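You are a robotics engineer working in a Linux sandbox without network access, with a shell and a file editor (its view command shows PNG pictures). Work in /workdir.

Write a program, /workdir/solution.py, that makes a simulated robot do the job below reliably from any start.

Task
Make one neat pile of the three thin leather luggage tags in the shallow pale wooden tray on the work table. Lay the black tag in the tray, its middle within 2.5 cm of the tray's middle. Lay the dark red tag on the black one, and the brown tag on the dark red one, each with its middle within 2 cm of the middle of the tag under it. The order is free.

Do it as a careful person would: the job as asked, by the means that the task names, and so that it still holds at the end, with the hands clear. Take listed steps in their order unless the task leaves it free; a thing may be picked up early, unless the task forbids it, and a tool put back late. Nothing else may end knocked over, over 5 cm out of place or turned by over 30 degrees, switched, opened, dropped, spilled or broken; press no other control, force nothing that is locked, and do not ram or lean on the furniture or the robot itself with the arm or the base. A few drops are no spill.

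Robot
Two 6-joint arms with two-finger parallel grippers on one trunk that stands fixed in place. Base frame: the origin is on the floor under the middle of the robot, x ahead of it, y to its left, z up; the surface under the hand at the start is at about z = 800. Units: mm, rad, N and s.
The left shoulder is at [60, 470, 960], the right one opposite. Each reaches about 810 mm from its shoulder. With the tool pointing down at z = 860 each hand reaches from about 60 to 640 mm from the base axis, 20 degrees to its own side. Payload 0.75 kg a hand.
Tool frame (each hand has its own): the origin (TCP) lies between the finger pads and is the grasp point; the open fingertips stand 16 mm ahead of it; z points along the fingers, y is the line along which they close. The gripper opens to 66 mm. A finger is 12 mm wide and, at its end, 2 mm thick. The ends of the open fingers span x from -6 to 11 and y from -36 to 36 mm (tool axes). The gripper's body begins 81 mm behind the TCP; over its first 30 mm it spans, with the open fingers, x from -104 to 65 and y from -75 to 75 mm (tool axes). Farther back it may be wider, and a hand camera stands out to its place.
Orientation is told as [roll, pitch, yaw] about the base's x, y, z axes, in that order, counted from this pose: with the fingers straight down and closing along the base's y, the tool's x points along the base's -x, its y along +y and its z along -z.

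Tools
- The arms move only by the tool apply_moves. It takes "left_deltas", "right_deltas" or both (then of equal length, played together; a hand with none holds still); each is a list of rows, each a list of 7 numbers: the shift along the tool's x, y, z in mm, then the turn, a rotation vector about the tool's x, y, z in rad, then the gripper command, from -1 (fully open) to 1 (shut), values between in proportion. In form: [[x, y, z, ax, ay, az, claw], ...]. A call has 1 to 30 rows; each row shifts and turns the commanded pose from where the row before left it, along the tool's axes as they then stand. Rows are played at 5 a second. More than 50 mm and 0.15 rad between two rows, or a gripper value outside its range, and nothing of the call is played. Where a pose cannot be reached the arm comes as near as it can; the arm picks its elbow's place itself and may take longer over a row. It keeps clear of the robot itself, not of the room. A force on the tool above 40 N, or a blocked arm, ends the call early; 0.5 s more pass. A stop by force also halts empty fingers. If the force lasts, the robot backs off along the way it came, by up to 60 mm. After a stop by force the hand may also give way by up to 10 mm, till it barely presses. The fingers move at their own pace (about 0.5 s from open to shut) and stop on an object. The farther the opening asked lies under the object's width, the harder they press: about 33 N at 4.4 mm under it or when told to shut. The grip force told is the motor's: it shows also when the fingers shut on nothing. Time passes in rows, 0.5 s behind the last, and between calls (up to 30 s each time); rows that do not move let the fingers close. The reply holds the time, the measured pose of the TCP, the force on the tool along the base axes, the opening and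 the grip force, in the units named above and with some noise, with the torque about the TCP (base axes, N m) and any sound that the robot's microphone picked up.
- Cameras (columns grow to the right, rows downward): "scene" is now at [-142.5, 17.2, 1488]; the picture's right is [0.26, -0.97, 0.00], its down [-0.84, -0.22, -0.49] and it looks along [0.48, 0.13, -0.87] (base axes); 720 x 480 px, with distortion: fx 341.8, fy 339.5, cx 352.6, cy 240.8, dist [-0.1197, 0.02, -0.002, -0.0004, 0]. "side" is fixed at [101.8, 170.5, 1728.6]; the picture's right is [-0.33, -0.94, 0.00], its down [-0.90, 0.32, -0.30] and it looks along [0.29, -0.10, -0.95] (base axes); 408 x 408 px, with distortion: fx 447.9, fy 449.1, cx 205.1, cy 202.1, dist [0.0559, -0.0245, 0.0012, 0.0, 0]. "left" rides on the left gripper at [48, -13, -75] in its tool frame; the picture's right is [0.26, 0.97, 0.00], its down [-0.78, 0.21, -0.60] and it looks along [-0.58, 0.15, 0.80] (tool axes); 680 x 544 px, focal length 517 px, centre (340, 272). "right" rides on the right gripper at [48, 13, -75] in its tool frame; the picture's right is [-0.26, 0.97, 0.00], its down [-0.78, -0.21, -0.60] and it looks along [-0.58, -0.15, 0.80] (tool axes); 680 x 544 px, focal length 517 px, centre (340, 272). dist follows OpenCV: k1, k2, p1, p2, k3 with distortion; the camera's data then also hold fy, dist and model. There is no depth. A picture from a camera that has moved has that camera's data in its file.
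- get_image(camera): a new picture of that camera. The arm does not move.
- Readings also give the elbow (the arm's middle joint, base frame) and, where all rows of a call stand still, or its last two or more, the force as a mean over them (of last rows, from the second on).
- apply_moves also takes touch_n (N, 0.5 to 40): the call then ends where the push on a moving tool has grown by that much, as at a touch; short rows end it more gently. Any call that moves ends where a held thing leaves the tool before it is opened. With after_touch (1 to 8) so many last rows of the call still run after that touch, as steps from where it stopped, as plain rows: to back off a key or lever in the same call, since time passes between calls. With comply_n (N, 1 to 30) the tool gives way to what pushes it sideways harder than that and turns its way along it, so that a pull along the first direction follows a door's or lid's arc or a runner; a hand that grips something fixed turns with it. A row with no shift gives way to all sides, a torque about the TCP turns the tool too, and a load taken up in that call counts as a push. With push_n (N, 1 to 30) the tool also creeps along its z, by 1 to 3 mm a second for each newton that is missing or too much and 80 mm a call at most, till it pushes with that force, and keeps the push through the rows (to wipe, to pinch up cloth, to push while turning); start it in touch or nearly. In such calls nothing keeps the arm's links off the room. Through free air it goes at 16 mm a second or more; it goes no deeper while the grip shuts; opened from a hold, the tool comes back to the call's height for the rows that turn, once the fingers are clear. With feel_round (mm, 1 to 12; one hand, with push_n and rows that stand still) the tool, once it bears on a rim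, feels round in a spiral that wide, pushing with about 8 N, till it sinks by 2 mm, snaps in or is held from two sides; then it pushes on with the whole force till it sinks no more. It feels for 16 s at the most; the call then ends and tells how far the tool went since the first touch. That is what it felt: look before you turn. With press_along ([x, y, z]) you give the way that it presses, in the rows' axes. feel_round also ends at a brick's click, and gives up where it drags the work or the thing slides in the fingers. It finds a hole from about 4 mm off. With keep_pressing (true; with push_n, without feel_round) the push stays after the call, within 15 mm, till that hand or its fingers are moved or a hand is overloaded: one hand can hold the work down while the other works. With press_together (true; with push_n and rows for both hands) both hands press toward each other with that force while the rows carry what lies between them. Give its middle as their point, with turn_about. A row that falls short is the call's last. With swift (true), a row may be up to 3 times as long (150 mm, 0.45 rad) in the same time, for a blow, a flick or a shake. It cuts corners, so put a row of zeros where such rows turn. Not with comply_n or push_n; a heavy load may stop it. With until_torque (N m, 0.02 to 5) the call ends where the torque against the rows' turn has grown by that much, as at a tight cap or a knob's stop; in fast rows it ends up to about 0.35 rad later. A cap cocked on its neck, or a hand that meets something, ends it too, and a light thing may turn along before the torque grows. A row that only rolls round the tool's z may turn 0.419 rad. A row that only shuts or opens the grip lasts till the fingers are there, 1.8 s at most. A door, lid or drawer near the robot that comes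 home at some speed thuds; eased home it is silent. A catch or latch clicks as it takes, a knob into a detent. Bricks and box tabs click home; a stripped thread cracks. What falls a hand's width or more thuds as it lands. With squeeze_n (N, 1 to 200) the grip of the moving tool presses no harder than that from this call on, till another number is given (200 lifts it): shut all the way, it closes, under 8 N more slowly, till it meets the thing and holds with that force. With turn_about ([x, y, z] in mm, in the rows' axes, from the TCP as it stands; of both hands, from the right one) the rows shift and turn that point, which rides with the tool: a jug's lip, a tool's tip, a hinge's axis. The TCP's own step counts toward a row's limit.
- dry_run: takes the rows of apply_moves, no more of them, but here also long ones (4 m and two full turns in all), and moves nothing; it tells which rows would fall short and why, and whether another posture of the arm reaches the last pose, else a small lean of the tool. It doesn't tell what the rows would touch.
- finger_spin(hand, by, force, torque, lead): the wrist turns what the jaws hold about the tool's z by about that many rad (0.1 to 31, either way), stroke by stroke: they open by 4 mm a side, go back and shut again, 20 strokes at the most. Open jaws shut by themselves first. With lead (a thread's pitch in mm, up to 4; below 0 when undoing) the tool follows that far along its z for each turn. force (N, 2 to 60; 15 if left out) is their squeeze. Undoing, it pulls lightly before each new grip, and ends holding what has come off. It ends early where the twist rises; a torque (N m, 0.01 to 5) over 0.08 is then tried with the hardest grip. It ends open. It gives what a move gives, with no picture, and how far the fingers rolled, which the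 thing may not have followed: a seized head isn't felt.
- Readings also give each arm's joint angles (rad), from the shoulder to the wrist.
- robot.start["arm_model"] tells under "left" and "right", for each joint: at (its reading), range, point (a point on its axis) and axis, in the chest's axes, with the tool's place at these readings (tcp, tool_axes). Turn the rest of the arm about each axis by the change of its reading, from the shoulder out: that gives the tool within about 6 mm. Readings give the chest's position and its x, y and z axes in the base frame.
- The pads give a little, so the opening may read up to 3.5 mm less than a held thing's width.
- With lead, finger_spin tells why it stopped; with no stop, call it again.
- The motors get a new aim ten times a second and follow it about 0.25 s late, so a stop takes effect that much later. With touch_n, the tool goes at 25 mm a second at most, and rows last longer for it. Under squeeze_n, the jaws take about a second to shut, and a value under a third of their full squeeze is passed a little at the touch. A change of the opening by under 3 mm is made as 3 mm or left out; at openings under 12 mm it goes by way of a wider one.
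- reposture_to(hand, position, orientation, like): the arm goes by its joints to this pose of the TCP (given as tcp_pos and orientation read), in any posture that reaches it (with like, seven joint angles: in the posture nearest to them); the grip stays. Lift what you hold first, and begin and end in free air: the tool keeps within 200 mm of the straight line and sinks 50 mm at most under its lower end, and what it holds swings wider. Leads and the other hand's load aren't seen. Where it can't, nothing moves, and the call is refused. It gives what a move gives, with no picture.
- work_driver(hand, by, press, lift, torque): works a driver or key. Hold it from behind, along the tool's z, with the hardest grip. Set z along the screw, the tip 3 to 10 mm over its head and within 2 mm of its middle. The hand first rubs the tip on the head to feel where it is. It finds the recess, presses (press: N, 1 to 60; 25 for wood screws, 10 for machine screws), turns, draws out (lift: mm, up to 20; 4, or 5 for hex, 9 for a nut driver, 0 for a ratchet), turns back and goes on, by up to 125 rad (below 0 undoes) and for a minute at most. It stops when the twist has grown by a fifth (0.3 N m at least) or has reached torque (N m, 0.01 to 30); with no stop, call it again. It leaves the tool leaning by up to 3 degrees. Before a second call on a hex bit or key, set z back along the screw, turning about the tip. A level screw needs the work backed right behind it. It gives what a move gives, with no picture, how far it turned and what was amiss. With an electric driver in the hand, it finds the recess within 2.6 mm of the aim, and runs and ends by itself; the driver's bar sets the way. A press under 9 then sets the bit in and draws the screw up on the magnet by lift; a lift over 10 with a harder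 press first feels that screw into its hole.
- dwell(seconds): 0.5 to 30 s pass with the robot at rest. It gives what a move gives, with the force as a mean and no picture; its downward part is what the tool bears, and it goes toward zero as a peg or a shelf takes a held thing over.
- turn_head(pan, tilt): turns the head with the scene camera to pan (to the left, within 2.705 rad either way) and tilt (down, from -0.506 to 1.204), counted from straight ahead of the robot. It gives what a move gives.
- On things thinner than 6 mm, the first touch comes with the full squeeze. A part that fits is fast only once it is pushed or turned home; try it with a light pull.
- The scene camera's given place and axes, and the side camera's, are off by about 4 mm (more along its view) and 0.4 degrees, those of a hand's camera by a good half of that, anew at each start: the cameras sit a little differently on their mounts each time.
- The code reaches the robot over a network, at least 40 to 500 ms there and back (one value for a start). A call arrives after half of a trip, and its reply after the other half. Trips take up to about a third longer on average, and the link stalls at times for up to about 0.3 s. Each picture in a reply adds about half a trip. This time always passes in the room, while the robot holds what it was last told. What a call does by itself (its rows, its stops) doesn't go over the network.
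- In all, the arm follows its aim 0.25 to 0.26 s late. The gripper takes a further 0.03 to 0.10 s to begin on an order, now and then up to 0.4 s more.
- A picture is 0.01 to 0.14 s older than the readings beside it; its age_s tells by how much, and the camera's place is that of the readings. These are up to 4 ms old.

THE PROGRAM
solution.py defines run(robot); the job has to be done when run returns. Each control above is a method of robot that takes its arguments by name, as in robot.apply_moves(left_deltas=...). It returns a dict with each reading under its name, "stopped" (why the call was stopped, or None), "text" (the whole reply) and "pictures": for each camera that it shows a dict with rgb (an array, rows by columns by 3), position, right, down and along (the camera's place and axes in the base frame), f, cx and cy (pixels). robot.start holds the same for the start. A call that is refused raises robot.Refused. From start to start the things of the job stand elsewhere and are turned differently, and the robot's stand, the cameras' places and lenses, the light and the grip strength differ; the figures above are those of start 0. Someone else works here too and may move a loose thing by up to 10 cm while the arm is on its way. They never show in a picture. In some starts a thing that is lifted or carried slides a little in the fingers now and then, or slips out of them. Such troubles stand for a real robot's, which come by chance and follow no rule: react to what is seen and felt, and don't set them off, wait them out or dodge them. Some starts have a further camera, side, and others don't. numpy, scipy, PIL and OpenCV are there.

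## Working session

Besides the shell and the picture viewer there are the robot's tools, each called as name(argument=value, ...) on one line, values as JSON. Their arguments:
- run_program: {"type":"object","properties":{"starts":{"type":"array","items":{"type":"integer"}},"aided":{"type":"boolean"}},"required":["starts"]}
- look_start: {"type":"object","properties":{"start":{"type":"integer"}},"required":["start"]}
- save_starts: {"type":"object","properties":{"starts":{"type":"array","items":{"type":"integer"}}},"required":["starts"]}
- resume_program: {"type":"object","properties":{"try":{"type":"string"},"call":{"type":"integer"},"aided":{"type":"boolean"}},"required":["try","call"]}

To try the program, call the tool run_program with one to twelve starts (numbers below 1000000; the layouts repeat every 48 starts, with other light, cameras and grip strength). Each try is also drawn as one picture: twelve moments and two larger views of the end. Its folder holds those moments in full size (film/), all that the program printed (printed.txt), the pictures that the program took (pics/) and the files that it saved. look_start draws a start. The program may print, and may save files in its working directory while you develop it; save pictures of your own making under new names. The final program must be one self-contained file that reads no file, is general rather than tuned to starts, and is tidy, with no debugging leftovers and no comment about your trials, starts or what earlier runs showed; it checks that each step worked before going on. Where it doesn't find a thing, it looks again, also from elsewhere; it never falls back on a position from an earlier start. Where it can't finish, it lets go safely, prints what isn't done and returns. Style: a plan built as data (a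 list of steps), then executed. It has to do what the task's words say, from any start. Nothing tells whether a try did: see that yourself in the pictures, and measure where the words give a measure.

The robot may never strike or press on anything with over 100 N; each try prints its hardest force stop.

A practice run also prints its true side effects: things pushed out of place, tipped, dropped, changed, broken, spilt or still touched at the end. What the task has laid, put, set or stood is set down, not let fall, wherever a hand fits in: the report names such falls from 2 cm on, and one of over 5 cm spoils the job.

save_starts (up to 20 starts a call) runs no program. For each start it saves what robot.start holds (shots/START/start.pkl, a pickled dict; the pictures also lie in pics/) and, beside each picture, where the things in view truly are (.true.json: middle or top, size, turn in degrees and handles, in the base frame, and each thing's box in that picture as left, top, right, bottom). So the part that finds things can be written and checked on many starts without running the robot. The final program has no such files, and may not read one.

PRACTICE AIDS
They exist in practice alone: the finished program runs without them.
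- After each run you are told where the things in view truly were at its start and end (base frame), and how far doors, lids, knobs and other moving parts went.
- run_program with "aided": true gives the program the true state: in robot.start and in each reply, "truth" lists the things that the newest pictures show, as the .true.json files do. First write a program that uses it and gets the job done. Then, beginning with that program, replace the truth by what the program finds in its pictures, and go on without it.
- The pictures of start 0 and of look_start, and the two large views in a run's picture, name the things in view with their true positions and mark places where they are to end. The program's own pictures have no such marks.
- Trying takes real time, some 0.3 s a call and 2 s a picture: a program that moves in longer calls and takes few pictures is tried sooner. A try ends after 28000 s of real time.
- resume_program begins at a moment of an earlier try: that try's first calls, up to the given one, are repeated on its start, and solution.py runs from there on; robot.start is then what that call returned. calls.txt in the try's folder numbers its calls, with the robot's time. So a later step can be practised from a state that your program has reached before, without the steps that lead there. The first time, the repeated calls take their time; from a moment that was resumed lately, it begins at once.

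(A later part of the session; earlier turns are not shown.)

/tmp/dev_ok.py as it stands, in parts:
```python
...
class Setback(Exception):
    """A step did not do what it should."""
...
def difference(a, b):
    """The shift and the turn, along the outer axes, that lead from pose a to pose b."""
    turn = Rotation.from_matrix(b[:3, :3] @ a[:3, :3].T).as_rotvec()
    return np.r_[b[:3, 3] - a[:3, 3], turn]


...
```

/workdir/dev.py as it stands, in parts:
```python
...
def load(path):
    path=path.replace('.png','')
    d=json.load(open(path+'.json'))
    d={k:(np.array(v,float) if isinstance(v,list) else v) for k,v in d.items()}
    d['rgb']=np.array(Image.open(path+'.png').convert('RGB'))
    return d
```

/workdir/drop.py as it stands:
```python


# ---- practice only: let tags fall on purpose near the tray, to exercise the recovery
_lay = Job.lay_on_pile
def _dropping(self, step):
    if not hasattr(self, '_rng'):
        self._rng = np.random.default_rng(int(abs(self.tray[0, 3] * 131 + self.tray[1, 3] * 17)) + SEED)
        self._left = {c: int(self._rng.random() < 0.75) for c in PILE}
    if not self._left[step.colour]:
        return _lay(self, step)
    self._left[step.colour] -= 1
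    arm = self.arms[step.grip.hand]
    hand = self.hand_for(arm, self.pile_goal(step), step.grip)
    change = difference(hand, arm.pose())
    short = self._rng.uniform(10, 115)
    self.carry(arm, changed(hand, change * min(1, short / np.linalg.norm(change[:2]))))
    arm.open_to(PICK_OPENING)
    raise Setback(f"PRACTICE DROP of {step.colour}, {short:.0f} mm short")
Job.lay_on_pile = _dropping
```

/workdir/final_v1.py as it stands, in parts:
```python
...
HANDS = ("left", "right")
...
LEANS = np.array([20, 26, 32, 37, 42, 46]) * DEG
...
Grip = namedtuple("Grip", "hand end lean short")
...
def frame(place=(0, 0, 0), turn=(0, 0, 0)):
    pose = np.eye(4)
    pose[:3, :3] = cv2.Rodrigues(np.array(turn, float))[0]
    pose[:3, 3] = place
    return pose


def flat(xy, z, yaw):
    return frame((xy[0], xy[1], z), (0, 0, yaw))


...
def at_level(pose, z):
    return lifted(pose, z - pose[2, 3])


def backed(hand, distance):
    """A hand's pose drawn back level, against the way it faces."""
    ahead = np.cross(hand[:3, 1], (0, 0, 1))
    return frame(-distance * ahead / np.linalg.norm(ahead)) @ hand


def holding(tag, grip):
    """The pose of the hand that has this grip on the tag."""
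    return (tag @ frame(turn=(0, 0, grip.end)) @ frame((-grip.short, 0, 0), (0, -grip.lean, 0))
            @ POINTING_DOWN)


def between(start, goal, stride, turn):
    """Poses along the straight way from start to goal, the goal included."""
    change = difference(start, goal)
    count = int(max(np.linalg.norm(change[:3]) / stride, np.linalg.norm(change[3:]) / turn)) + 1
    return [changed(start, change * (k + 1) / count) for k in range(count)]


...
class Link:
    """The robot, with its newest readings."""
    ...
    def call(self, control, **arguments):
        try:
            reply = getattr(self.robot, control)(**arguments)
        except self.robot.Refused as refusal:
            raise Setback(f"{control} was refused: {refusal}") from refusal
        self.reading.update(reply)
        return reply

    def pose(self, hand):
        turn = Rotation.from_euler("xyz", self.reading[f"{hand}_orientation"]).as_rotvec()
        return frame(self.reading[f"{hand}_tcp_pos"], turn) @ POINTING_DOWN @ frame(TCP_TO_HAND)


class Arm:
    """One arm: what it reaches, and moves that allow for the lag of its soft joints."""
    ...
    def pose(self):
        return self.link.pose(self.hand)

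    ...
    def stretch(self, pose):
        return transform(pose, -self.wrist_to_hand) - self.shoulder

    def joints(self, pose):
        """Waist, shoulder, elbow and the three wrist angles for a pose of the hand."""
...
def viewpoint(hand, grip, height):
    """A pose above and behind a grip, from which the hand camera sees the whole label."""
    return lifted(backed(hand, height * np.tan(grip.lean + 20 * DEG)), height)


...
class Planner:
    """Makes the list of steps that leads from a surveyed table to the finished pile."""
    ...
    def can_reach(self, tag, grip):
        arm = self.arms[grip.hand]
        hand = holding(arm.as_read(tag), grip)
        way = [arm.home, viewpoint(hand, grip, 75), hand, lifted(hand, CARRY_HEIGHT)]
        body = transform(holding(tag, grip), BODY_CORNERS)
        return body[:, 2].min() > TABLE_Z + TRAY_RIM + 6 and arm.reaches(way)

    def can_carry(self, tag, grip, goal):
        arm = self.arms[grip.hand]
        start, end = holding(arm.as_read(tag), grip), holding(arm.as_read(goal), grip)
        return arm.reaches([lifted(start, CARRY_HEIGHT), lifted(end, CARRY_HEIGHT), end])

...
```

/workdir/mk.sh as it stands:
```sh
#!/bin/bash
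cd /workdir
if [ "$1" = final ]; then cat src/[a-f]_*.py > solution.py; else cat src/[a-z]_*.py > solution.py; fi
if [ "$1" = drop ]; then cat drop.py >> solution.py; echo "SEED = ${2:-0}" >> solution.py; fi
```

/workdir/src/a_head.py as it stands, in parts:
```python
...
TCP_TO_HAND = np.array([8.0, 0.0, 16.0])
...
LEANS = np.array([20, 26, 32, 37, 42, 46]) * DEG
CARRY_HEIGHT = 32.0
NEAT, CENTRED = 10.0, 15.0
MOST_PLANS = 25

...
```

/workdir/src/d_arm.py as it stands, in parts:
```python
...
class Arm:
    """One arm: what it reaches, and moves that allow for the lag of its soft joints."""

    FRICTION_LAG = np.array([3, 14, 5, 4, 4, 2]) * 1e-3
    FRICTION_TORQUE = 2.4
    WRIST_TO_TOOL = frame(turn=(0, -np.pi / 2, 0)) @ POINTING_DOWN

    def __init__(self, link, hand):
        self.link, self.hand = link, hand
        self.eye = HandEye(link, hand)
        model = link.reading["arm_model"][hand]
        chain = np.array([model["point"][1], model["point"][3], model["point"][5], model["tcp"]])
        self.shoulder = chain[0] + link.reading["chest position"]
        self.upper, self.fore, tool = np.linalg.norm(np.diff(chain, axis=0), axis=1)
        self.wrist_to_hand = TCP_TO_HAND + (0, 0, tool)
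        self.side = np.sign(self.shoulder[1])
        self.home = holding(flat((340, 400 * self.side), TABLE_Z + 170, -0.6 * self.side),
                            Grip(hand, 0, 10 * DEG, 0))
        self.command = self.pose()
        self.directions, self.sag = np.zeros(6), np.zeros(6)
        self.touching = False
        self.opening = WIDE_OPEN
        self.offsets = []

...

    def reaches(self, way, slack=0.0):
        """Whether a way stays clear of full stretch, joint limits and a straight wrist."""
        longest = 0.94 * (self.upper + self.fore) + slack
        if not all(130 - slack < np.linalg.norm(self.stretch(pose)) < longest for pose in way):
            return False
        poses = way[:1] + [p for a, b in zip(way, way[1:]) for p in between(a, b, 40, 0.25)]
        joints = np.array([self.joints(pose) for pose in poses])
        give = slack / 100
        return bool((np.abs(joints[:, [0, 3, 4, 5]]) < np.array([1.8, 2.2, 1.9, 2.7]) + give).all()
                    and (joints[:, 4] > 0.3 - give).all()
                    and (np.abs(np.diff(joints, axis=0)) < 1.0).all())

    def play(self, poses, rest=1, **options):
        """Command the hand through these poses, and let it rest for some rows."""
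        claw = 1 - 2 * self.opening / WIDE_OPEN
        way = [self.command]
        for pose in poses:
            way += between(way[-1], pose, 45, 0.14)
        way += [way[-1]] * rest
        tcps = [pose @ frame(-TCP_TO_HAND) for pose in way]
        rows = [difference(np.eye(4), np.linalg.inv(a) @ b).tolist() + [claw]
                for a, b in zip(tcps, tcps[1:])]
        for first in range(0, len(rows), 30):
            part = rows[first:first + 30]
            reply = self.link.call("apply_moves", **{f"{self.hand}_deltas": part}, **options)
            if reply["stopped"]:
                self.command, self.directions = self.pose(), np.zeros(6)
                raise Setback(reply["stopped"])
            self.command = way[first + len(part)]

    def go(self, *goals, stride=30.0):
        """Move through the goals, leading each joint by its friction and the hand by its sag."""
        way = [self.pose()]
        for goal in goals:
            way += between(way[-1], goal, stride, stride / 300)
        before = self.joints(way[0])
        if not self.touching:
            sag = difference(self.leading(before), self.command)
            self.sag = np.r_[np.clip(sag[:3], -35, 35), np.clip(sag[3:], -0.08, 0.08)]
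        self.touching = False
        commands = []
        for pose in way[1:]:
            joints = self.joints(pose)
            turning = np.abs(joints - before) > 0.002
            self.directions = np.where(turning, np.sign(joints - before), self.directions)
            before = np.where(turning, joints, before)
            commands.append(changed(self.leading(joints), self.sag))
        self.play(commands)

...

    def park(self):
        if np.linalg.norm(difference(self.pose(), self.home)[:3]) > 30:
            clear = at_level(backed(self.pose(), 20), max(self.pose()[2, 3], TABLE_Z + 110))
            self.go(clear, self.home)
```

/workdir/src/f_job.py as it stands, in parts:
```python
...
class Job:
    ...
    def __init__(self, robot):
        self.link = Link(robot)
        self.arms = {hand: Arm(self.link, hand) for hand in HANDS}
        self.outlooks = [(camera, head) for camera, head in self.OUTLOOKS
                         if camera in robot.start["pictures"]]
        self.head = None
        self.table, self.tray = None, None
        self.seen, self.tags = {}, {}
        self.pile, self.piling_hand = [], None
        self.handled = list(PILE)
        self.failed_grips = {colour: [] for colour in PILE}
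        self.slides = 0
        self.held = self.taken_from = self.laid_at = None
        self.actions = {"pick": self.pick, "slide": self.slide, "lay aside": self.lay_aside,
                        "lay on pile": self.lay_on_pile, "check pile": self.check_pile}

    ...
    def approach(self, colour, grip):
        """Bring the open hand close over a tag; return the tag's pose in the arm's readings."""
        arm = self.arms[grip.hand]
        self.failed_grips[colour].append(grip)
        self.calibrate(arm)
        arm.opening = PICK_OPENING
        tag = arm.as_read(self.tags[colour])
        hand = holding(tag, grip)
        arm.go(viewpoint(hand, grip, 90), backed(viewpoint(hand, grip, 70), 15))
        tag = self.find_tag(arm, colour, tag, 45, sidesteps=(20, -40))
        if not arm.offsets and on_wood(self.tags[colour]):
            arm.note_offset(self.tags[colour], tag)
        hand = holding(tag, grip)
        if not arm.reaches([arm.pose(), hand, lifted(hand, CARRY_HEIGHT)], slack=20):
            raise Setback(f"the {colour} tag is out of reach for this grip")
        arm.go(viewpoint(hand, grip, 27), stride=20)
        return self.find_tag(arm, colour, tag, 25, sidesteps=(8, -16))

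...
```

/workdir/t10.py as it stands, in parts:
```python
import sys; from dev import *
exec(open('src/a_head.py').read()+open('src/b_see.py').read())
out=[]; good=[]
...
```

View /workdir/pics/v.png

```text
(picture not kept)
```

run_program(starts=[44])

```text
start 44: the program ran to its end; ended at 246 s after 168 calls; force stops 0; side effects: none; picture: runs/020_start44/film.png
truly, at the start (base frame, mm): leather luggage tag middle [280.0, -35.0, 802.0], turned 180.0 degrees; leather tag tray middle [467.0, 101.0, 806.0], turned 95.0 degrees; leather luggage tag middle [346.0, -193.0, 802.0], turned 180.0 degrees; leather luggage tag middle [379.0, 358.0, 802.0], turned 180.0 degrees; wool ball middle [580.0, -293.0, 839.0], turned -150.0 degrees; work table right drawer middle [422.0, -125.0, 694.0], slid to 0.0 (shut 0.0, open 323.0); rechargeable battery middle [600.0, 270.0, 817.0], turned -92.0 degrees; battery tester test button middle [645.0, 88.0, 830.0], slid to -0.0 (shut 0.0, open 3.0); rechargeable battery middle [600.0, 350.0, 817.0], turned -96.0 degrees; battery tester middle [660.0, 120.0, 822.0], turned -84.0 degrees; battery tester bay contact spring middle [685.0, 147.0, 838.0], slid to -0.0 (shut 0.0, open 3.0); battery tray middle [630.0, 310.0, 808.0], turned -90.0 degrees
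truly, at the end (base frame, mm): leather luggage tag middle [465.0, 104.0, 807.0], turned 137.0 degrees; leather tag tray middle [467.0, 101.0, 806.0], turned 95.0 degrees; leather luggage tag middle [465.0, 102.0, 811.0], turned 139.0 degrees; leather luggage tag middle [466.0, 94.0, 816.0], turned 139.0 degrees; wool ball middle [580.0, -293.0, 839.0], turned -150.0 degrees; rechargeable battery middle [600.0, 443.0, 817.0], turned -88.0 degrees; rechargeable battery middle [600.0, 350.0, 817.0], turned -96.0 degrees; work table middle drawer middle [422.0, 450.0, 694.0], slid to 0.0 (shut 0.0, open 323.0); rechargeable battery middle [600.0, 270.0, 817.0], turned -92.0 degrees; thimble middle [610.0, 515.0, 815.0], turned -90.0 degrees; spare battery dish middle [630.0, 443.0, 808.0], turned -90.0 degrees; battery tray middle [630.0, 310.0, 808.0], turned -90.0 degrees; rechargeable battery middle [660.0, 443.0, 817.0], turned -84.0 degrees; flower brooch middle [610.0, 575.0, 809.0], turned -90.0 degrees; jewellery tray middle [610.0, 580.0, 806.0], turned -90.0 degrees; baby's bangle middle [610.0, 635.0, 808.0], turned -90.0 degrees
truly, parts that move: work table right drawer slides from 0 (shut) to 323 (open) mm: 0 at the start, 0 to 0 on the way, 0 at the end; battery tester test button slides from 0 (shut) to 3 (open) mm: -0 at the start, -0 to -0 on the way, -0 at the end; battery tester bay contact spring slides from 0 (shut) to 3 (open) mm: -0 at the start, -0 to -0 on the way, -0 at the end; work table middle drawer slides from 0 (shut) to 323 (open) mm: 0 at the start, 0 to 0 on the way, 0 at the end; wool winder crank turns from 0 (shut) to 360 (open) degrees: 0 at the start, 0 to 0 on the way, 0 at the end; camping lantern switch slides from 0 (shut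) to 24 (open) mm: 0 at the start, 0 to 0 on the way, 0 at the end; camping lantern battery cover turns from 0 (shut) to 88 (open) degrees: -0 at the start, -0 to -0 on the way, -0 at the end
The three tags are piled in the tray.
```

```bash
cd /workdir && cat > solution.py <<'E'
def run(robot):
    print(robot.start["text"])
    print({k: v for k, v in robot.start.items() if k not in ("pictures", "text", "arm_model")})
E
```

```text
(no output)
```

resume_program(try="019_start44", call=90)

```text
start 44: the program ran to its end; ended at 129 s after 0 calls; force stops 0; side effects: none; picture: runs/021_start44/film.png
truly, at the start (base frame, mm): leather luggage tag middle [280.0, -35.0, 802.0], turned 180.0 degrees; leather tag tray middle [467.0, 101.0, 806.0], turned 95.0 degrees; leather luggage tag middle [346.0, -193.0, 802.0], turned 180.0 degrees; leather luggage tag middle [379.0, 358.0, 802.0], turned 180.0 degrees; wool ball middle [580.0, -293.0, 839.0], turned -150.0 degrees; work table right drawer middle [422.0, -125.0, 694.0], slid to 0.0 (shut 0.0, open 323.0); rechargeable battery middle [600.0, 270.0, 817.0], turned -92.0 degrees; battery tester test button middle [645.0, 88.0, 830.0], slid to -0.0 (shut 0.0, open 3.0); rechargeable battery middle [600.0, 350.0, 817.0], turned -96.0 degrees; battery tester middle [660.0, 120.0, 822.0], turned -84.0 degrees; battery tester bay contact spring middle [685.0, 147.0, 838.0], slid to -0.0 (shut 0.0, open 3.0); battery tray middle [630.0, 310.0, 808.0], turned -90.0 degrees
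truly, at the end (base frame, mm): leather luggage tag middle [471.0, 101.0, 807.0], turned 136.0 degrees; leather tag tray middle [467.0, 101.0, 806.0], turned 95.0 degrees; leather luggage tag middle [350.0, -78.0, 803.0], turned 180.0 degrees; leather luggage tag middle [379.0, 358.0, 802.0], turned 180.0 degrees; work table right drawer middle [422.0, -125.0, 694.0], slid to 0.0 (shut 0.0, open 323.0); work table middle drawer middle [422.0, 450.0, 694.0], slid to 0.0 (shut 0.0, open 323.0); rechargeable battery middle [600.0, 443.0, 817.0], turned -88.0 degrees; rechargeable battery middle [600.0, 350.0, 817.0], turned -96.0 degrees; battery tester test button middle [645.0, 88.0, 830.0], slid to -0.0 (shut 0.0, open 3.0); rechargeable battery middle [600.0, 270.0, 817.0], turned -92.0 degrees; thimble middle [610.0, 515.0, 815.0], turned -90.0 degrees; spare battery dish middle [630.0, 443.0, 808.0], turned -90.0 degrees; battery tester middle [660.0, 120.0, 822.0], turned -84.0 degrees; battery tray middle [630.0, 310.0, 808.0], turned -90.0 degrees; wool ball middle [580.0, -293.0, 839.0], turned -150.0 degrees; rechargeable battery middle [660.0, 443.0, 817.0], turned -84.0 degrees
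truly, parts that move: work table right drawer slides from 0 (shut) to 323 (open) mm: 0 at the start, 0 to 0 on the way, 0 at the end; battery tester test button slides from 0 (shut) to 3 (open) mm: -0 at the start, -0 to -0 on the way, -0 at the end; battery tester bay contact spring slides from 0 (shut) to 3 (open) mm: -0 at the start, -0 to -0 on the way, -0 at the end; work table middle drawer slides from 0 (shut) to 323 (open) mm: 0 at the start, 0 to 0 on the way, 0 at the end; wool winder crank turns from 0 (shut) to 360 (open) degrees: 0 at the start, 0 to 0 on the way, 0 at the end; battery charger front bay contact spring slides from 0 (shut) to 3 (open) mm: -0 at the start, -0 to -0 on the way, -0 at the end
t: 128.4
left_tcp_pos: [341.6, 399.5, 992.5]
left_orientation: [-0.005, -0.192, -0.6]
left_wrist_force: [2.4, -0.3, -0.9]
left_ft_torque: [-0.03, 0.05, -0.01]
left_finger_gap: 56.1
left_gripper_force: 0.0
left_joint angles: [0.19, -0.311, 0.0, 2.136, 0.089, 1.143, -0.442]
left_elbow: [25.0, 477.0, 1264.1]
right_tcp_pos: [355.1, -25.9, 924.3]
right_orientation: [0.035, -0.326, -1.618]
right_wrist_force: [-7.3, -12.9, 0.6]
right_ft_torque: [0.29, -0.1, 0.03]
right_finger_gap: 56.1
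right_gripper_force: 0.1
right_joint angles: [1.051, 1.086, 0.0, 0.264, -0.201, 2.061, 2.592]
right_elbow: [205.9, -216.1, 1046.8]
right hand out of reach, approached as far as the arm can: row 3 (row 3: the arm is stretched; short by 3.0 mm and 0.0 rad)
right joints allow a turn about the tool's z of: [0.349, -5.585]
chest position: [-0.2, 0.1, 960.0]
chest axes: [[1.0, 0.0, 0.0], [0.0, 1.0, 0.0], [0.0, 0.0, 1.0]]
head pan, tilt: [-0.002, 0.88]
{'stopped': None, 't': 128.4, 'left_tcp_pos': [341.6, 399.5, 992.5], 'left_orientation': [-0.005, -0.192, -0.6], 'left_wrist_force': [2.4, -0.3, -0.9], 'left_ft_torque': [-0.03, 0.05, -0.01], 'left_finger_gap': 56.1, 'left_gripper_force': 0.0, 'left_joint angles': [0.19, -0.311, 0.0, 2.136, 0.089, 1.143, -0.442], 'left_elbow': [25.0, 477.0, 1264.1], 'right_tcp_pos': [355.1, -25.9, 924.3], 'right_orientation': [0.035, -0.326, -1.618], 'right_wrist_force': [-7.3, -12.9, 0.6], 'right_ft_torque': [0.29, -0.1, 0.03], 'right_finger_gap': 56.1, 'right_gripper_force': 0.1, 'right_joint angles': [1.051, 1.086, 0.0, 0.264, -0.201, 2.061, 2.592], 'right_elbow': [205.9, -216.1, 1046.8], 'right hand out of reach, approached as far as the arm can': 'row 3 (row 3: the arm is stretched; short by 3.0 mm and 0.0 rad)', "right joints allow a turn about the tool's z of": [0.349, -5.585], 'chest position': [-0.2, 0.1, 960.0], 'chest axes': [[1.0, 0.0, 0.0], [0.0, 1.0, 0.0], [0.0, 0.0, 1.0]], 'head pan, tilt': [-0.002, 0.88]}
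```

```bash
cd /workdir && cp final_v1.py solution.py && cat >> solution.py <<'E'


def run(robot):
    np.set_printoptions(suppress=True, precision=1)
    print([l for l in robot.start["text"].splitlines() if 'row' in l])
    link = Link(robot)
    def move(hand, shift, n):
        p = link.pose(hand)
        local = p[:3, :3].T @ np.array(shift, float)
        r = link.call("apply_moves", **{f"{hand}_deltas": [list(local) + [0, 0, 0, -0.7]] * n + [[0] * 6 + [-0.7]] * 2})
        print(hand, shift, n, 'moved', link.pose(hand)[:3, 3] - p[:3, 3], r["stopped"], {k: v for k, v in r.items() if isinstance(v, str) and k != 'text'}, r[f"{hand}_joint angles"])
    move("left", (0, 40, 10), 6)
    move("right", (-15, -25, 0), 4)
    move("right", (15, 25, 0), 3)
    move("right", (-15, -25, 0), 3)
    move("right", (15, 25, 0), 3)
    move("right", (10, 15, 0), 1)
    move("right", (25, 42, 0), 4)
    move("right", (-15, -25, 0), 3)
    move("right", (-15, -25, 0), 3)
E
```

```text
(no output)
```

resume_program(try="019_start44", call=92)

```text
start 44: the program ran to its end; ended at 151 s after 9 calls; force stops 0; side effects: none; picture: runs/022_start44/film.png
truly, at the start (base frame, mm): leather luggage tag middle [280.0, -35.0, 802.0], turned 180.0 degrees; leather tag tray middle [467.0, 101.0, 806.0], turned 95.0 degrees; leather luggage tag middle [346.0, -193.0, 802.0], turned 180.0 degrees; leather luggage tag middle [379.0, 358.0, 802.0], turned 180.0 degrees; wool ball middle [580.0, -293.0, 839.0], turned -150.0 degrees; work table right drawer middle [422.0, -125.0, 694.0], slid to 0.0 (shut 0.0, open 323.0); rechargeable battery middle [600.0, 270.0, 817.0], turned -92.0 degrees; battery tester test button middle [645.0, 88.0, 830.0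], slid to -0.0 (shut 0.0, open 3.0); rechargeable battery middle [600.0, 350.0, 817.0], turned -96.0 degrees; battery tester middle [660.0, 120.0, 822.0], turned -84.0 degrees; battery tester bay contact spring middle [685.0, 147.0, 838.0], slid to -0.0 (shut 0.0, open 3.0); battery tray middle [630.0, 310.0, 808.0], turned -90.0 degrees
truly, at the end (base frame, mm): leather luggage tag middle [471.0, 101.0, 807.0], turned 136.0 degrees; leather tag tray middle [467.0, 101.0, 806.0], turned 95.0 degrees; leather luggage tag middle [350.0, -78.0, 803.0], turned 180.0 degrees; leather luggage tag middle [379.0, 358.0, 802.0], turned 180.0 degrees; work table right drawer middle [422.0, -125.0, 694.0], slid to 0.0 (shut 0.0, open 323.0); rechargeable battery middle [600.0, 350.0, 817.0], turned -96.0 degrees; rechargeable battery middle [600.0, 443.0, 817.0], turned -88.0 degrees; work table middle drawer middle [422.0, 450.0, 694.0], slid to 0.0 (shut 0.0, open 323.0); rechargeable battery middle [600.0, 270.0, 817.0], turned -92.0 degrees; thimble middle [610.0, 515.0, 815.0], turned -90.0 degrees; spare battery dish middle [630.0, 443.0, 808.0], turned -90.0 degrees; battery tray middle [630.0, 310.0, 808.0], turned -90.0 degrees; wool ball middle [580.0, -293.0, 839.0], turned -150.0 degrees; rechargeable battery middle [660.0, 443.0, 817.0], turned -84.0 degrees; flower brooch middle [610.0, 575.0, 809.0], turned -90.0 degrees; jewellery tray middle [610.0, 580.0, 806.0], turned -90.0 degrees
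truly, parts that move: work table right drawer slides from 0 (shut) to 323 (open) mm: 0 at the start, 0 to 0 on the way, 0 at the end; battery tester test button slides from 0 (shut) to 3 (open) mm: -0 at the start, -0 to -0 on the way, -0 at the end; battery tester bay contact spring slides from 0 (shut) to 3 (open) mm: -0 at the start, -0 to -0 on the way, -0 at the end; work table middle drawer slides from 0 (shut) to 323 (open) mm: 0 at the start, 0 to 0 on the way, 0 at the end
['left hand out of reach, approached as far as the arm can: row 10 (row 10: the arm would meet the other arm; short by 27.0 mm and 0.07 rad)']
left (0, 40, 10) 6 moved [  5.5 237.5  54.3] None {} [0.113, -0.182, 0.0, 2.04, 0.307, 1.21, -1.248]
right (-15, -25, 0) 4 moved [ -59.8 -102.9  -11.1] None {} [1.054, 0.473, 0.0, 1.433, -0.178, 1.541, 2.693]
right (15, 25, 0) 3 moved [42.3 76.1 14.6] None {} [1.054, 0.785, 0.0, 0.827, -0.182, 1.801, 2.648]
right (-15, -25, 0) 3 moved [-42.5 -76.4 -13.3] None {} [1.054, 0.471, 0.0, 1.433, -0.178, 1.543, 2.693]
right (15, 25, 0) 3 moved [43.2 77.3 13.3] None {} [1.054, 0.791, 0.0, 0.817, -0.182, 1.806, 2.646]
right (10, 15, 0) 1 moved [ 9.7 15.   0.5] None {} [1.052, 0.913, 0.0, 0.586, -0.188, 1.913, 2.621]
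right (25, 42, 0) 4 moved [ 5.7 10.2  0.4] None {'right hand out of reach, approached as far as the arm can': 'row 1 (row 1: the arm is stretched; short by 37.0 mm and 0.0 rad)'} [1.052, 1.068, 0.0, 0.284, -0.202, 2.058, 2.59]
right (-15, -25, 0) 3 moved [-43.3 -77.8 -15.5] None {} [1.052, 0.572, 0.0, 1.265, -0.18, 1.611, 2.676]
right (-15, -25, 0) 3 moved [-44.4 -73.4   4.5] None {} [1.056, 0.288, 0.0, 1.714, -0.18, 1.443, 2.714]
```

```bash
cd /workdir && cp final_v1.py solution.py; grep -h Setback runs/01[78]_*/printed.txt | sort | uniq -c; grep -h "TEXT\|STOPPED" runs/*/log.txt | cut -d' ' -f2- | cut -c1-200 | sort | uniq -c | sort -rn | head -20; ls shots | tr '\n' ' '; cat > t37.py <<'E'
import pickle,sys
from solution import *
np.set_printoptions(suppress=True,precision=2,linewidth=200)
class R: start=pickle.load(open('shots/0/start.pkl','rb'))
link=Link(R); arms={h:Arm(link,h) for h in HANDS}
rng_=np.array(R.start['arm_model']['right']['range'])[[0,1,3,4,5,6]]
print(rng_.T, arms['right'].upper+arms['right'].fore)
P=Planner.__new__(Planner); P.arms=arms
rs=np.random.RandomState(0); out={k:[] for k in ('approach','leave')}
def path(arm,*poses):
    way=[poses[0]]
    for p in poses[1:]: way+=between(way[-1],p,30,.1)
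    if hasattr(arm,'in_reach'): way=[arm.in_reach(p) for p in way]
    J=np.array([np.r_[arm.joints(p),np.linalg.norm(arm.stretch(p))] for p in way])
    return np.array([J.min(0),J.max(0),np.abs(np.diff(J,axis=0)).max(0)])
while len(out['leave'])<3000:
    tag=flat((rs.uniform(230,620),rs.uniform(-400,400)),800,rs.uniform(-np.pi,np.pi))
    g=Grip(HANDS[rs.randint(2)],0,LEANS[min(rs.randint(6),rs.randint(6))],9); arm=arms[g.hand]; h=holding(tag,g)
    if P.can_reach(tag,g):
        v=backed(viewpoint(h,g,70),15)
        out['approach'].append(path(arm,arm.home,viewpoint(h,g,90),v,v@frame((0,20,0)),v@frame((0,-20,0)),at_level(backed(v,20),910),arm.home))
    if P.can_carry(tag,g,tag):
        v=viewpoint(h,g,28)
        out['leave'].append(path(arm,h,v,at_level(backed(v,20),910),arm.home))
for k,a in out.items():
    a=np.array(a); print(k,len(a)); print(' min',a[:,0].min(0),'\n max',a[:,1].max(0),'\n step',a[:,2].max(0))
    print(' below',(a[:,0,:6]<rng_[:,0]+.05).mean(0)*100,'above',(a[:,1,:6]>rng_[:,1]-.05).mean(0)*100,'stretch',(a[:,1,6]>551).mean()*100,'jump',(a[:,2,:6]>1).any(1).mean()*100)
E
python t37.py
```

```text
      1 Setback: stopped in row 1 (left hand): the held thing left the tool; the commanded pose is now the measured one.
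      1 Setback: stopped in row 10 (left hand): the held thing left the tool; the commanded pose is now the measured one.
      1 Setback: stopped in row 3 (right hand): the held thing left the tool; the commanded pose is now the measured one.
      1 Setback: stopped in row 4 (right hand): the held thing left the tool; the commanded pose is now the measured one.
      3 Setback: the hand camera does not see the black tag where it was.
      1 Setback: the hand camera does not see the brown tag where it was.
      2 Setback: the hand camera does not see the dark red tag where it was.
      2 STOPPED stopped in row 4 (left hand): the held thing left the tool; the commanded pose is now the measured one
      1 STOPPED stopped in row 8 (right hand): the held thing left the tool; the commanded pose is now the measured one
      1 STOPPED stopped in row 7 (left hand): the held thing left the tool; the commanded pose is now the measured one
      1 STOPPED stopped in row 6 (left hand): the held thing left the tool; the commanded pose is now the measured one
      1 STOPPED stopped in row 5 (left hand): the held thing left the tool; the commanded pose is now the measured one
      1 STOPPED stopped in row 3 (right hand): the held thing left the tool; the commanded pose is now the measured one
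0 1 10 100 101 102 103 104 105 106 107 108 109 11 110 111 112 113 114 115 12 13 14 144 145 146 147 148 149 15 150 151 152 153 154 155 156 157 158 159 16 160 161 162 163 17 18 19 2 3 4 5 6 7 8 9 96 97 98 99 [[-3.05 -1.82  0.03 -3.05 -1.83 -3.05]
 [ 3.05  1.22  3.11  3.05  2.2   3.05]] 605.9097971260592
approach 2635
 min [ -1.91  -0.73   0.25  -1.61   0.28  -2.75 123.9 ] 
 max [  1.94   1.2    2.73   1.34   2.14   2.74 601.04] 
 step [ 0.37  0.19  0.34  0.35  0.18  0.53 38.6 ]
 below [0. 0. 0. 0. 0. 0.] above [0.  0.3 0.  0.  0.  0. ] stretch 10.815939278937382 jump 0.0
leave 3000
 min [ -1.69  -0.6    0.    -2.17   0.26  -2.7  128.65] 
 max [  1.71   1.47   2.71   2.02   2.39   2.7  628.96] 
 step [ 0.31  0.31  0.57  0.37  0.28  0.47 33.78]
 below [0.   0.   1.83 0.   0.   0.  ] above [0.   3.73 0.   0.   1.43 0.  ] stretch 16.6 jump 0.0
```

```bash
cd /workdir && python - <<'E'
p='src/d_arm.py'
s=open(p).read()
def sub(a,b):
    global s
    assert s.count(a)==1,a
    s=s.replace(a,b)
sub('''        self.wrist_to_hand = TCP_TO_HAND + (0, 0, tool)
''','''        self.longest = 0.94 * (self.upper + self.fore)
        self.wrist_to_hand = TCP_TO_HAND + (0, 0, tool)
''')
sub('''        longest = 0.94 * (self.upper + self.fore) + slack
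        if not all(130 - slack < np.linalg.norm(self.stretch(pose)) < longest for pose in way):
            return False
''','''        spans = [np.linalg.norm(self.stretch(pose)) for pose in way]
        if min(spans) < 130 - slack or max(spans) > self.longest + slack:
            return False
''')
sub('''    def play(self, poses, rest=1, **options):
''','''    def in_reach(self, pose):
        """The pose, drawn level toward the shoulder if it would stretch the arm too far."""
        wrist = self.stretch(pose)
        most = np.sqrt((self.longest + SLACK) ** 2 - wrist[2] ** 2)
        return frame(min(most / np.linalg.norm(wrist[:2]) - 1, 0) * wrist * (1, 1, 0)) @ pose

    def play(self, poses, rest=1, **options):
''')
sub('''            way += between(way[-1], goal, stride, stride / 300)
''','''            way += map(self.in_reach, between(way[-1], goal, stride, stride / 300))
''')
open(p,'w').write(s)
p='src/a_head.py'; s=open(p).read()
sub('''CARRY_HEIGHT = 32.0
''','''CARRY_HEIGHT = 32.0
SLACK = 20.0
''')
open(p,'w').write(s)
p='src/f_job.py'; s=open(p).read()
s=s.replace('slack=20','SLACK')
open(p,'w').write(s)
E
./mk.sh final; sed -i 's/>551/>597/' t37.py; python t37.py; grep -n "def play" -A22 src/d_arm.py
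```

```text
[[-3.05 -1.82  0.03 -3.05 -1.83 -3.05]
 [ 3.05  1.22  3.11  3.05  2.2   3.05]] 605.9097971260592
approach 2635
 min [ -1.91  -0.73   0.47  -1.61   0.28  -2.75 123.9 ] 
 max [  1.94   1.2    2.73   1.34   2.06   2.74 589.56] 
 step [ 0.37  0.17  0.29  0.35  0.18  0.53 38.6 ]
 below [0. 0. 0. 0. 0. 0.] above [0.   0.15 0.   0.   0.   0.  ] stretch 0.0 jump 0.0
leave 3000
 min [ -1.69  -0.6    0.47  -2.17   0.26  -2.7  128.65] 
 max [  1.71   1.28   2.71   2.02   2.18   2.7  589.56] 
 step [ 0.31  0.19  0.33  0.37  0.18  0.47 33.78]
 below [0. 0. 0. 0. 0. 0.] above [0.   2.17 0.   0.   0.13 0.  ] stretch 0.0 jump 0.0
116:    def play(self, poses, rest=1, **options):
117-        """Command the hand through these poses, and let it rest for some rows."""
118-        claw = 1 - 2 * self.opening / WIDE_OPEN
119-        way = [self.command]
120-        for pose in poses:
121-            way += between(way[-1], pose, 45, 0.14)
122-        way += [way[-1]] * rest
123-        tcps = [pose @ frame(-TCP_TO_HAND) for pose in way]
124-        rows = [difference(np.eye(4), np.linalg.inv(a) @ b).tolist() + [claw]
125-                for a, b in zip(tcps, tcps[1:])]
126-        for first in range(0, len(rows), 30):
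127-            part = rows[first:first + 30]
128-            reply = self.link.call("apply_moves", **{f"{self.hand}_deltas": part}, **options)
129-            if reply["stopped"]:
130-                self.command, self.directions = self.pose(), np.zeros(6)
131-                raise Setback(reply["stopped"])
132-            self.command = way[first + len(part)]
133-
134-    def go(self, *goals, stride=30.0):
135-        """Move through the goals, leading each joint by its friction and the hand by its sag."""
136-        way = [self.pose()]
137-        for goal in goals:
138-            way += map(self.in_reach, between(way[-1], goal, stride, stride / 300))
```

```bash
cd /workdir && python - <<'E'
p='src/d_arm.py'
s=open(p).read()
def sub(a,b):
    global s
    assert s.count(a)==1,a
    s=s.replace(a,b)
sub('''        self.longest = 0.94 * (self.upper + self.fore)
''','')
sub('''    FRICTION_TORQUE = 2.4
''','''    FRICTION_TORQUE = 2.4
    SHOULDER_LIMIT = 1.19
    MOST_LAG = 50.0
''')
sub('''    def reaches(self, way, slack=0.0):
''','''    def overstretched(self, pose, slack):
        return (np.linalg.norm(self.stretch(pose)) > 0.94 * (self.upper + self.fore) + slack
                or self.joints(pose)[1] > self.SHOULDER_LIMIT)

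    def reaches(self, way, slack=0.0):
''')
sub('''        spans = [np.linalg.norm(self.stretch(pose)) for pose in way]
        if min(spans) < 130 - slack or max(spans) > self.longest + slack:
            return False
''','''        if any(np.linalg.norm(self.stretch(pose)) < 130 - slack or self.overstretched(pose, slack)
               for pose in way):
            return False
''')
sub('''        wrist = self.stretch(pose)
        most = np.sqrt((self.longest + SLACK) ** 2 - wrist[2] ** 2)
        return frame(min(most / np.linalg.norm(wrist[:2]) - 1, 0) * wrist * (1, 1, 0)) @ pose
''','''        for _ in range(100):
            if not self.overstretched(pose, SLACK):
                break
            pose = frame(-0.003 * self.stretch(pose) * (1, 1, 0)) @ pose
        return pose

    def hindrance(self, reply):
        """What kept the hand from following its command to the end; None if nothing did."""
        troubles = [reply["stopped"]]
        troubles += [f"{name}: {reply[name]}" for name in reply if "out of reach" in name]
        if np.linalg.norm(difference(self.pose(), self.command)[:3]) > self.MOST_LAG:
            troubles.append(f"the {self.hand} hand is not where it was sent")
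        return next(filter(None, troubles), None)
''')
sub('''            if reply["stopped"]:
                self.command, self.directions = self.pose(), np.zeros(6)
                raise Setback(reply["stopped"])
            self.command = way[first + len(part)]
''','''            self.command = way[first + len(part)]
            if hindrance := self.hindrance(reply):
                self.command, self.directions = self.pose(), np.zeros(6)
                raise Setback(hindrance)
''')
sub('''    def park(self):
        if np.linalg.norm(difference(self.pose(), self.home)[:3]) > 30:
            clear = at_level(backed(self.pose(), 20), max(self.pose()[2, 3], TABLE_Z + 110))
            self.go(clear, self.home)
''','''    def parked(self):
        return np.linalg.norm(difference(self.pose(), self.home)[:3]) < 30

    def park(self):
        """Lift the hand clear and take it home, straight there if it is hindered on the way."""
        clear = at_level(backed(self.pose(), 20), max(self.pose()[2, 3], TABLE_Z + 110))
        for way in ([clear, self.home], [self.home]):
            with suppress(Setback):
                if not self.parked():
                    self.go(*way)
        if not self.parked():
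            raise Setback(f"the {self.hand} hand did not get out of the way")
''')
open(p,'w').write(s)
E
./mk.sh final; python t37.py; cat lint.py | head -30; python lint.py; python - <<'E'
import re,ast,numpy as np
t=open('/workdir/runs/020_start44/replies.txt').read()
print(sorted(set(l.split(':')[0] for l in t.splitlines() if not l.startswith('['))))
E
./mk.sh; cat >> solution.py <<'E'
Arm.in_reach = lambda self, pose: pose
E
```

```text
[[-3.05 -1.82  0.03 -3.05 -1.83 -3.05]
 [ 3.05  1.22  3.11  3.05  2.2   3.05]] 605.9097971260592
approach 2635
 min [ -1.91  -0.73   0.47  -1.61   0.28  -2.75 123.9 ] 
 max [  1.94   1.19   2.73   1.34   2.06   2.74 589.45] 
 step [ 0.37  0.17  0.29  0.35  0.18  0.53 38.6 ]
 below [0. 0. 0. 0. 0. 0.] above [0.   0.15 0.   0.   0.   0.  ] stretch 0.0 jump 0.0
leave 3000
 min [ -1.69  -0.6    0.47  -2.17   0.26  -2.7  128.65] 
 max [  1.71   1.19   2.71   2.02   2.17   2.7  589.55] 
 step [ 0.31  0.19  0.33  0.37  0.18  0.47 33.78]
 below [0. 0. 0. 0. 0. 0.] above [0.  2.1 0.  0.  0.1 0. ] stretch 0.0 jump 0.0
import ast,re
s=open('/workdir/solution.py').read(); t=ast.parse(s)
names=set()
for n in ast.walk(t):
    if isinstance(n,(ast.FunctionDef,ast.ClassDef)): names.add(n.name)
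    if isinstance(n,ast.alias): names.add(n.asname or n.name)
    if isinstance(n,ast.Name) and isinstance(n.ctx,ast.Store): names.add(n.id)
    if isinstance(n,ast.Attribute) and isinstance(n.ctx,ast.Store): names.add(n.attr)
print('unused',[n for n in names if len(re.findall(r'\b'+n+r'\b',s))<2])
import builtins
args={a.arg for n in ast.walk(t) if isinstance(n,ast.arguments) for a in n.args+n.kwonlyargs+[x for x in (n.vararg,n.kwarg) if x]}|{n.name for n in ast.walk(t) if isinstance(n,ast.ExceptHandler)}
print('undefined',{n.id for n in ast.walk(t) if isinstance(n,ast.Name) and n.id not in names|args|set(dir(builtins))})
print('long',[i+1 for i,l in enumerate(s.splitlines()) if len(l)>100],'lines',s.count('\n'),'4blank','\n\n\n\n' in s)
unused ['run']
undefined set()
long [] lines 1361 4blank False
['', 'chest axes', 'chest position', 'head pan, tilt', "left joints allow a turn about the tool's z of", 'left_elbow', 'left_finger_gap', 'left_ft_torque', 'left_gripper_force', 'left_joint angles', 'left_mean force', 'left_orientation', 'left_tcp_pos', 'left_wrist_force', "right joints allow a turn about the tool's z of", 'right_elbow', 'right_finger_gap', 'right_ft_torque', 'right_gripper_force', 'right_joint angles', 'right_mean force', 'right_orientation', 'right_tcp_pos', 'right_wrist_force', 't', 'taken']
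```

resume_program(try="019_start44", call=89)

```text
start 44: the program crashed; ended at 133 s after 1 calls; force stops 0; side effects: none; picture: runs/023_start44/film.png
truly, at the start (base frame, mm): leather luggage tag middle [280.0, -35.0, 802.0], turned 180.0 degrees; leather tag tray middle [467.0, 101.0, 806.0], turned 95.0 degrees; leather luggage tag middle [346.0, -193.0, 802.0], turned 180.0 degrees; leather luggage tag middle [379.0, 358.0, 802.0], turned 180.0 degrees; wool ball middle [580.0, -293.0, 839.0], turned -150.0 degrees; work table right drawer middle [422.0, -125.0, 694.0], slid to 0.0 (shut 0.0, open 323.0); rechargeable battery middle [600.0, 270.0, 817.0], turned -92.0 degrees; battery tester test button middle [645.0, 88.0, 830.0], slid to -0.0 (shut 0.0, open 3.0); rechargeable battery middle [600.0, 350.0, 817.0], turned -96.0 degrees; battery tester middle [660.0, 120.0, 822.0], turned -84.0 degrees; battery tester bay contact spring middle [685.0, 147.0, 838.0], slid to -0.0 (shut 0.0, open 3.0); battery tray middle [630.0, 310.0, 808.0], turned -90.0 degrees
truly, at the end (base frame, mm): leather luggage tag middle [471.0, 101.0, 807.0], turned 136.0 degrees; leather tag tray middle [467.0, 101.0, 806.0], turned 95.0 degrees; leather luggage tag middle [350.0, -78.0, 803.0], turned 180.0 degrees; leather luggage tag middle [379.0, 358.0, 802.0], turned 180.0 degrees; wool ball middle [580.0, -293.0, 839.0], turned -150.0 degrees; work table middle drawer middle [422.0, 450.0, 694.0], slid to 0.0 (shut 0.0, open 323.0); rechargeable battery middle [600.0, 443.0, 817.0], turned -88.0 degrees; rechargeable battery middle [600.0, 350.0, 817.0], turned -96.0 degrees; rechargeable battery middle [600.0, 270.0, 817.0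], turned -92.0 degrees; thimble middle [610.0, 515.0, 815.0], turned -90.0 degrees; spare battery dish middle [630.0, 443.0, 808.0], turned -90.0 degrees; battery tray middle [630.0, 310.0, 808.0], turned -90.0 degrees; rechargeable battery middle [660.0, 443.0, 817.0], turned -84.0 degrees; flower brooch middle [610.0, 575.0, 809.0], turned -90.0 degrees; jewellery tray middle [610.0, 580.0, 806.0], turned -90.0 degrees; baby's bangle middle [610.0, 635.0, 808.0], turned -90.0 degrees
truly, parts that move: work table right drawer slides from 0 (shut) to 323 (open) mm: 0 at the start, 0 to 0 on the way, 0 at the end; battery tester test button slides from 0 (shut) to 3 (open) mm: -0 at the start, -0 to -0 on the way, -0 at the end; battery tester bay contact spring slides from 0 (shut) to 3 (open) mm: -0 at the start, -0 to -0 on the way, -0 at the end; work table middle drawer slides from 0 (shut) to 323 (open) mm: 0 at the start, 0 to 0 on the way, 0 at the end; wool winder crank turns from 0 (shut) to 360 (open) degrees: 0 at the start, 0 to 0 on the way, 0 at the end; battery charger front bay contact spring slides from 0 (shut) to 3 (open) mm: -0 at the start, -0 to -0 on the way, -0 at the end
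Traceback (most recent call last):
  File "solution.py", line 1347, in run
    job.survey()
    ~~~~~~~~~~^^
  File "solution.py", line 1376, in g
    r = f(self, *a, **k)
  File "solution.py", line 1048, in survey
    _, outlook, table, tray, seen = min(sights, key=itemgetter(0))
                                    ~~~^^^^^^^^^^^^^^^^^^^^^^^^^^^
ValueError: min() iterable argument is empty
```

```bash
cd /workdir && python - <<'E'
p='src/f_job.py'
s=open(p).read()
a='''                         if camera in robot.start["pictures"]]'''
if a in s:
    s=s.replace(a,'''                         if camera == "scene" or camera in robot.start["pictures"]]''')
    open(p,'w').write(s)
E
grep -n 'robot.start\["pictures"\]' src/f_job.py; cat runs/023_start44/log.txt; ./mk.sh; cat >> solution.py <<'E'
Arm.in_reach = lambda self, pose: pose
_run = run
def run(robot):
    link = Link(robot); arm = Arm(link, "right")
    arm.go(backed(arm.pose(), 10))
    robot.start.update({k: v for k, v in link.reading.items() if k != "pictures"})
    _run(robot)
E
```

```text
13:                         if camera == "scene" or camera in robot.start["pictures"]]
[1]       go r [ 338.  -399.   965.4] err [-2.   1.  -4.6] [0.9 0.3 0.1] F [15.0, 4.9, 1.0] gap 66.0 t 133.0
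```

resume_program(try="019_start44", call=89)

```text
start 44: the program ran to its end; ended at 254 s after 88 calls; force stops 0; side effects: none; picture: runs/024_start44/film.png
truly, at the start (base frame, mm): leather luggage tag middle [280.0, -35.0, 802.0], turned 180.0 degrees; leather tag tray middle [467.0, 101.0, 806.0], turned 95.0 degrees; leather luggage tag middle [346.0, -193.0, 802.0], turned 180.0 degrees; leather luggage tag middle [379.0, 358.0, 802.0], turned 180.0 degrees; wool ball middle [580.0, -293.0, 839.0], turned -150.0 degrees; work table right drawer middle [422.0, -125.0, 694.0], slid to 0.0 (shut 0.0, open 323.0); rechargeable battery middle [600.0, 270.0, 817.0], turned -92.0 degrees; battery tester test button middle [645.0, 88.0, 830.0], slid to -0.0 (shut 0.0, open 3.0); rechargeable battery middle [600.0, 350.0, 817.0], turned -96.0 degrees; battery tester middle [660.0, 120.0, 822.0], turned -84.0 degrees; battery tester bay contact spring middle [685.0, 147.0, 838.0], slid to -0.0 (shut 0.0, open 3.0); battery tray middle [630.0, 310.0, 808.0], turned -90.0 degrees
truly, at the end (base frame, mm): leather luggage tag middle [468.0, 103.0, 807.0], turned 136.0 degrees; leather tag tray middle [467.0, 101.0, 806.0], turned 95.0 degrees; leather luggage tag middle [471.0, 106.0, 811.0], turned 136.0 degrees; leather luggage tag middle [472.0, 106.0, 816.0], turned 135.0 degrees; wool ball middle [580.0, -293.0, 839.0], turned -150.0 degrees; work table middle drawer middle [422.0, 450.0, 694.0], slid to 0.0 (shut 0.0, open 323.0); rechargeable battery middle [600.0, 350.0, 817.0], turned -96.0 degrees; rechargeable battery middle [600.0, 443.0, 817.0], turned -88.0 degrees; rechargeable battery middle [600.0, 270.0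, 817.0], turned -92.0 degrees; thimble middle [610.0, 515.0, 815.0], turned -90.0 degrees; spare battery dish middle [630.0, 443.0, 808.0], turned -90.0 degrees; battery tray middle [630.0, 310.0, 808.0], turned -90.0 degrees; rechargeable battery middle [660.0, 443.0, 817.0], turned -84.0 degrees; jewellery tray middle [610.0, 580.0, 806.0], turned -90.0 degrees; work table right drawer middle [422.0, -125.0, 694.0], slid to 0.0 (shut 0.0, open 323.0); wool winder crank middle [745.0, -474.0, 874.0], turned to 0.0 degrees (shut 0.0, open 360.0)
truly, parts that move: work table right drawer slides from 0 (shut) to 323 (open) mm: 0 at the start, 0 to 0 on the way, 0 at the end; battery tester test button slides from 0 (shut) to 3 (open) mm: -0 at the start, -0 to -0 on the way, -0 at the end; battery tester bay contact spring slides from 0 (shut) to 3 (open) mm: -0 at the start, -0 to -0 on the way, -0 at the end; work table middle drawer slides from 0 (shut) to 323 (open) mm: 0 at the start, 0 to 0 on the way, 0 at the end; wool winder crank turns from 0 (shut) to 360 (open) degrees: 0 at the start, 0 to 0 on the way, 0 at the end; camping lantern battery cover turns from 0 (shut) to 88 (open) degrees: -0 at the start, -0 to -0 on the way, -0 at the end
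The three tags are piled in the tray.
```

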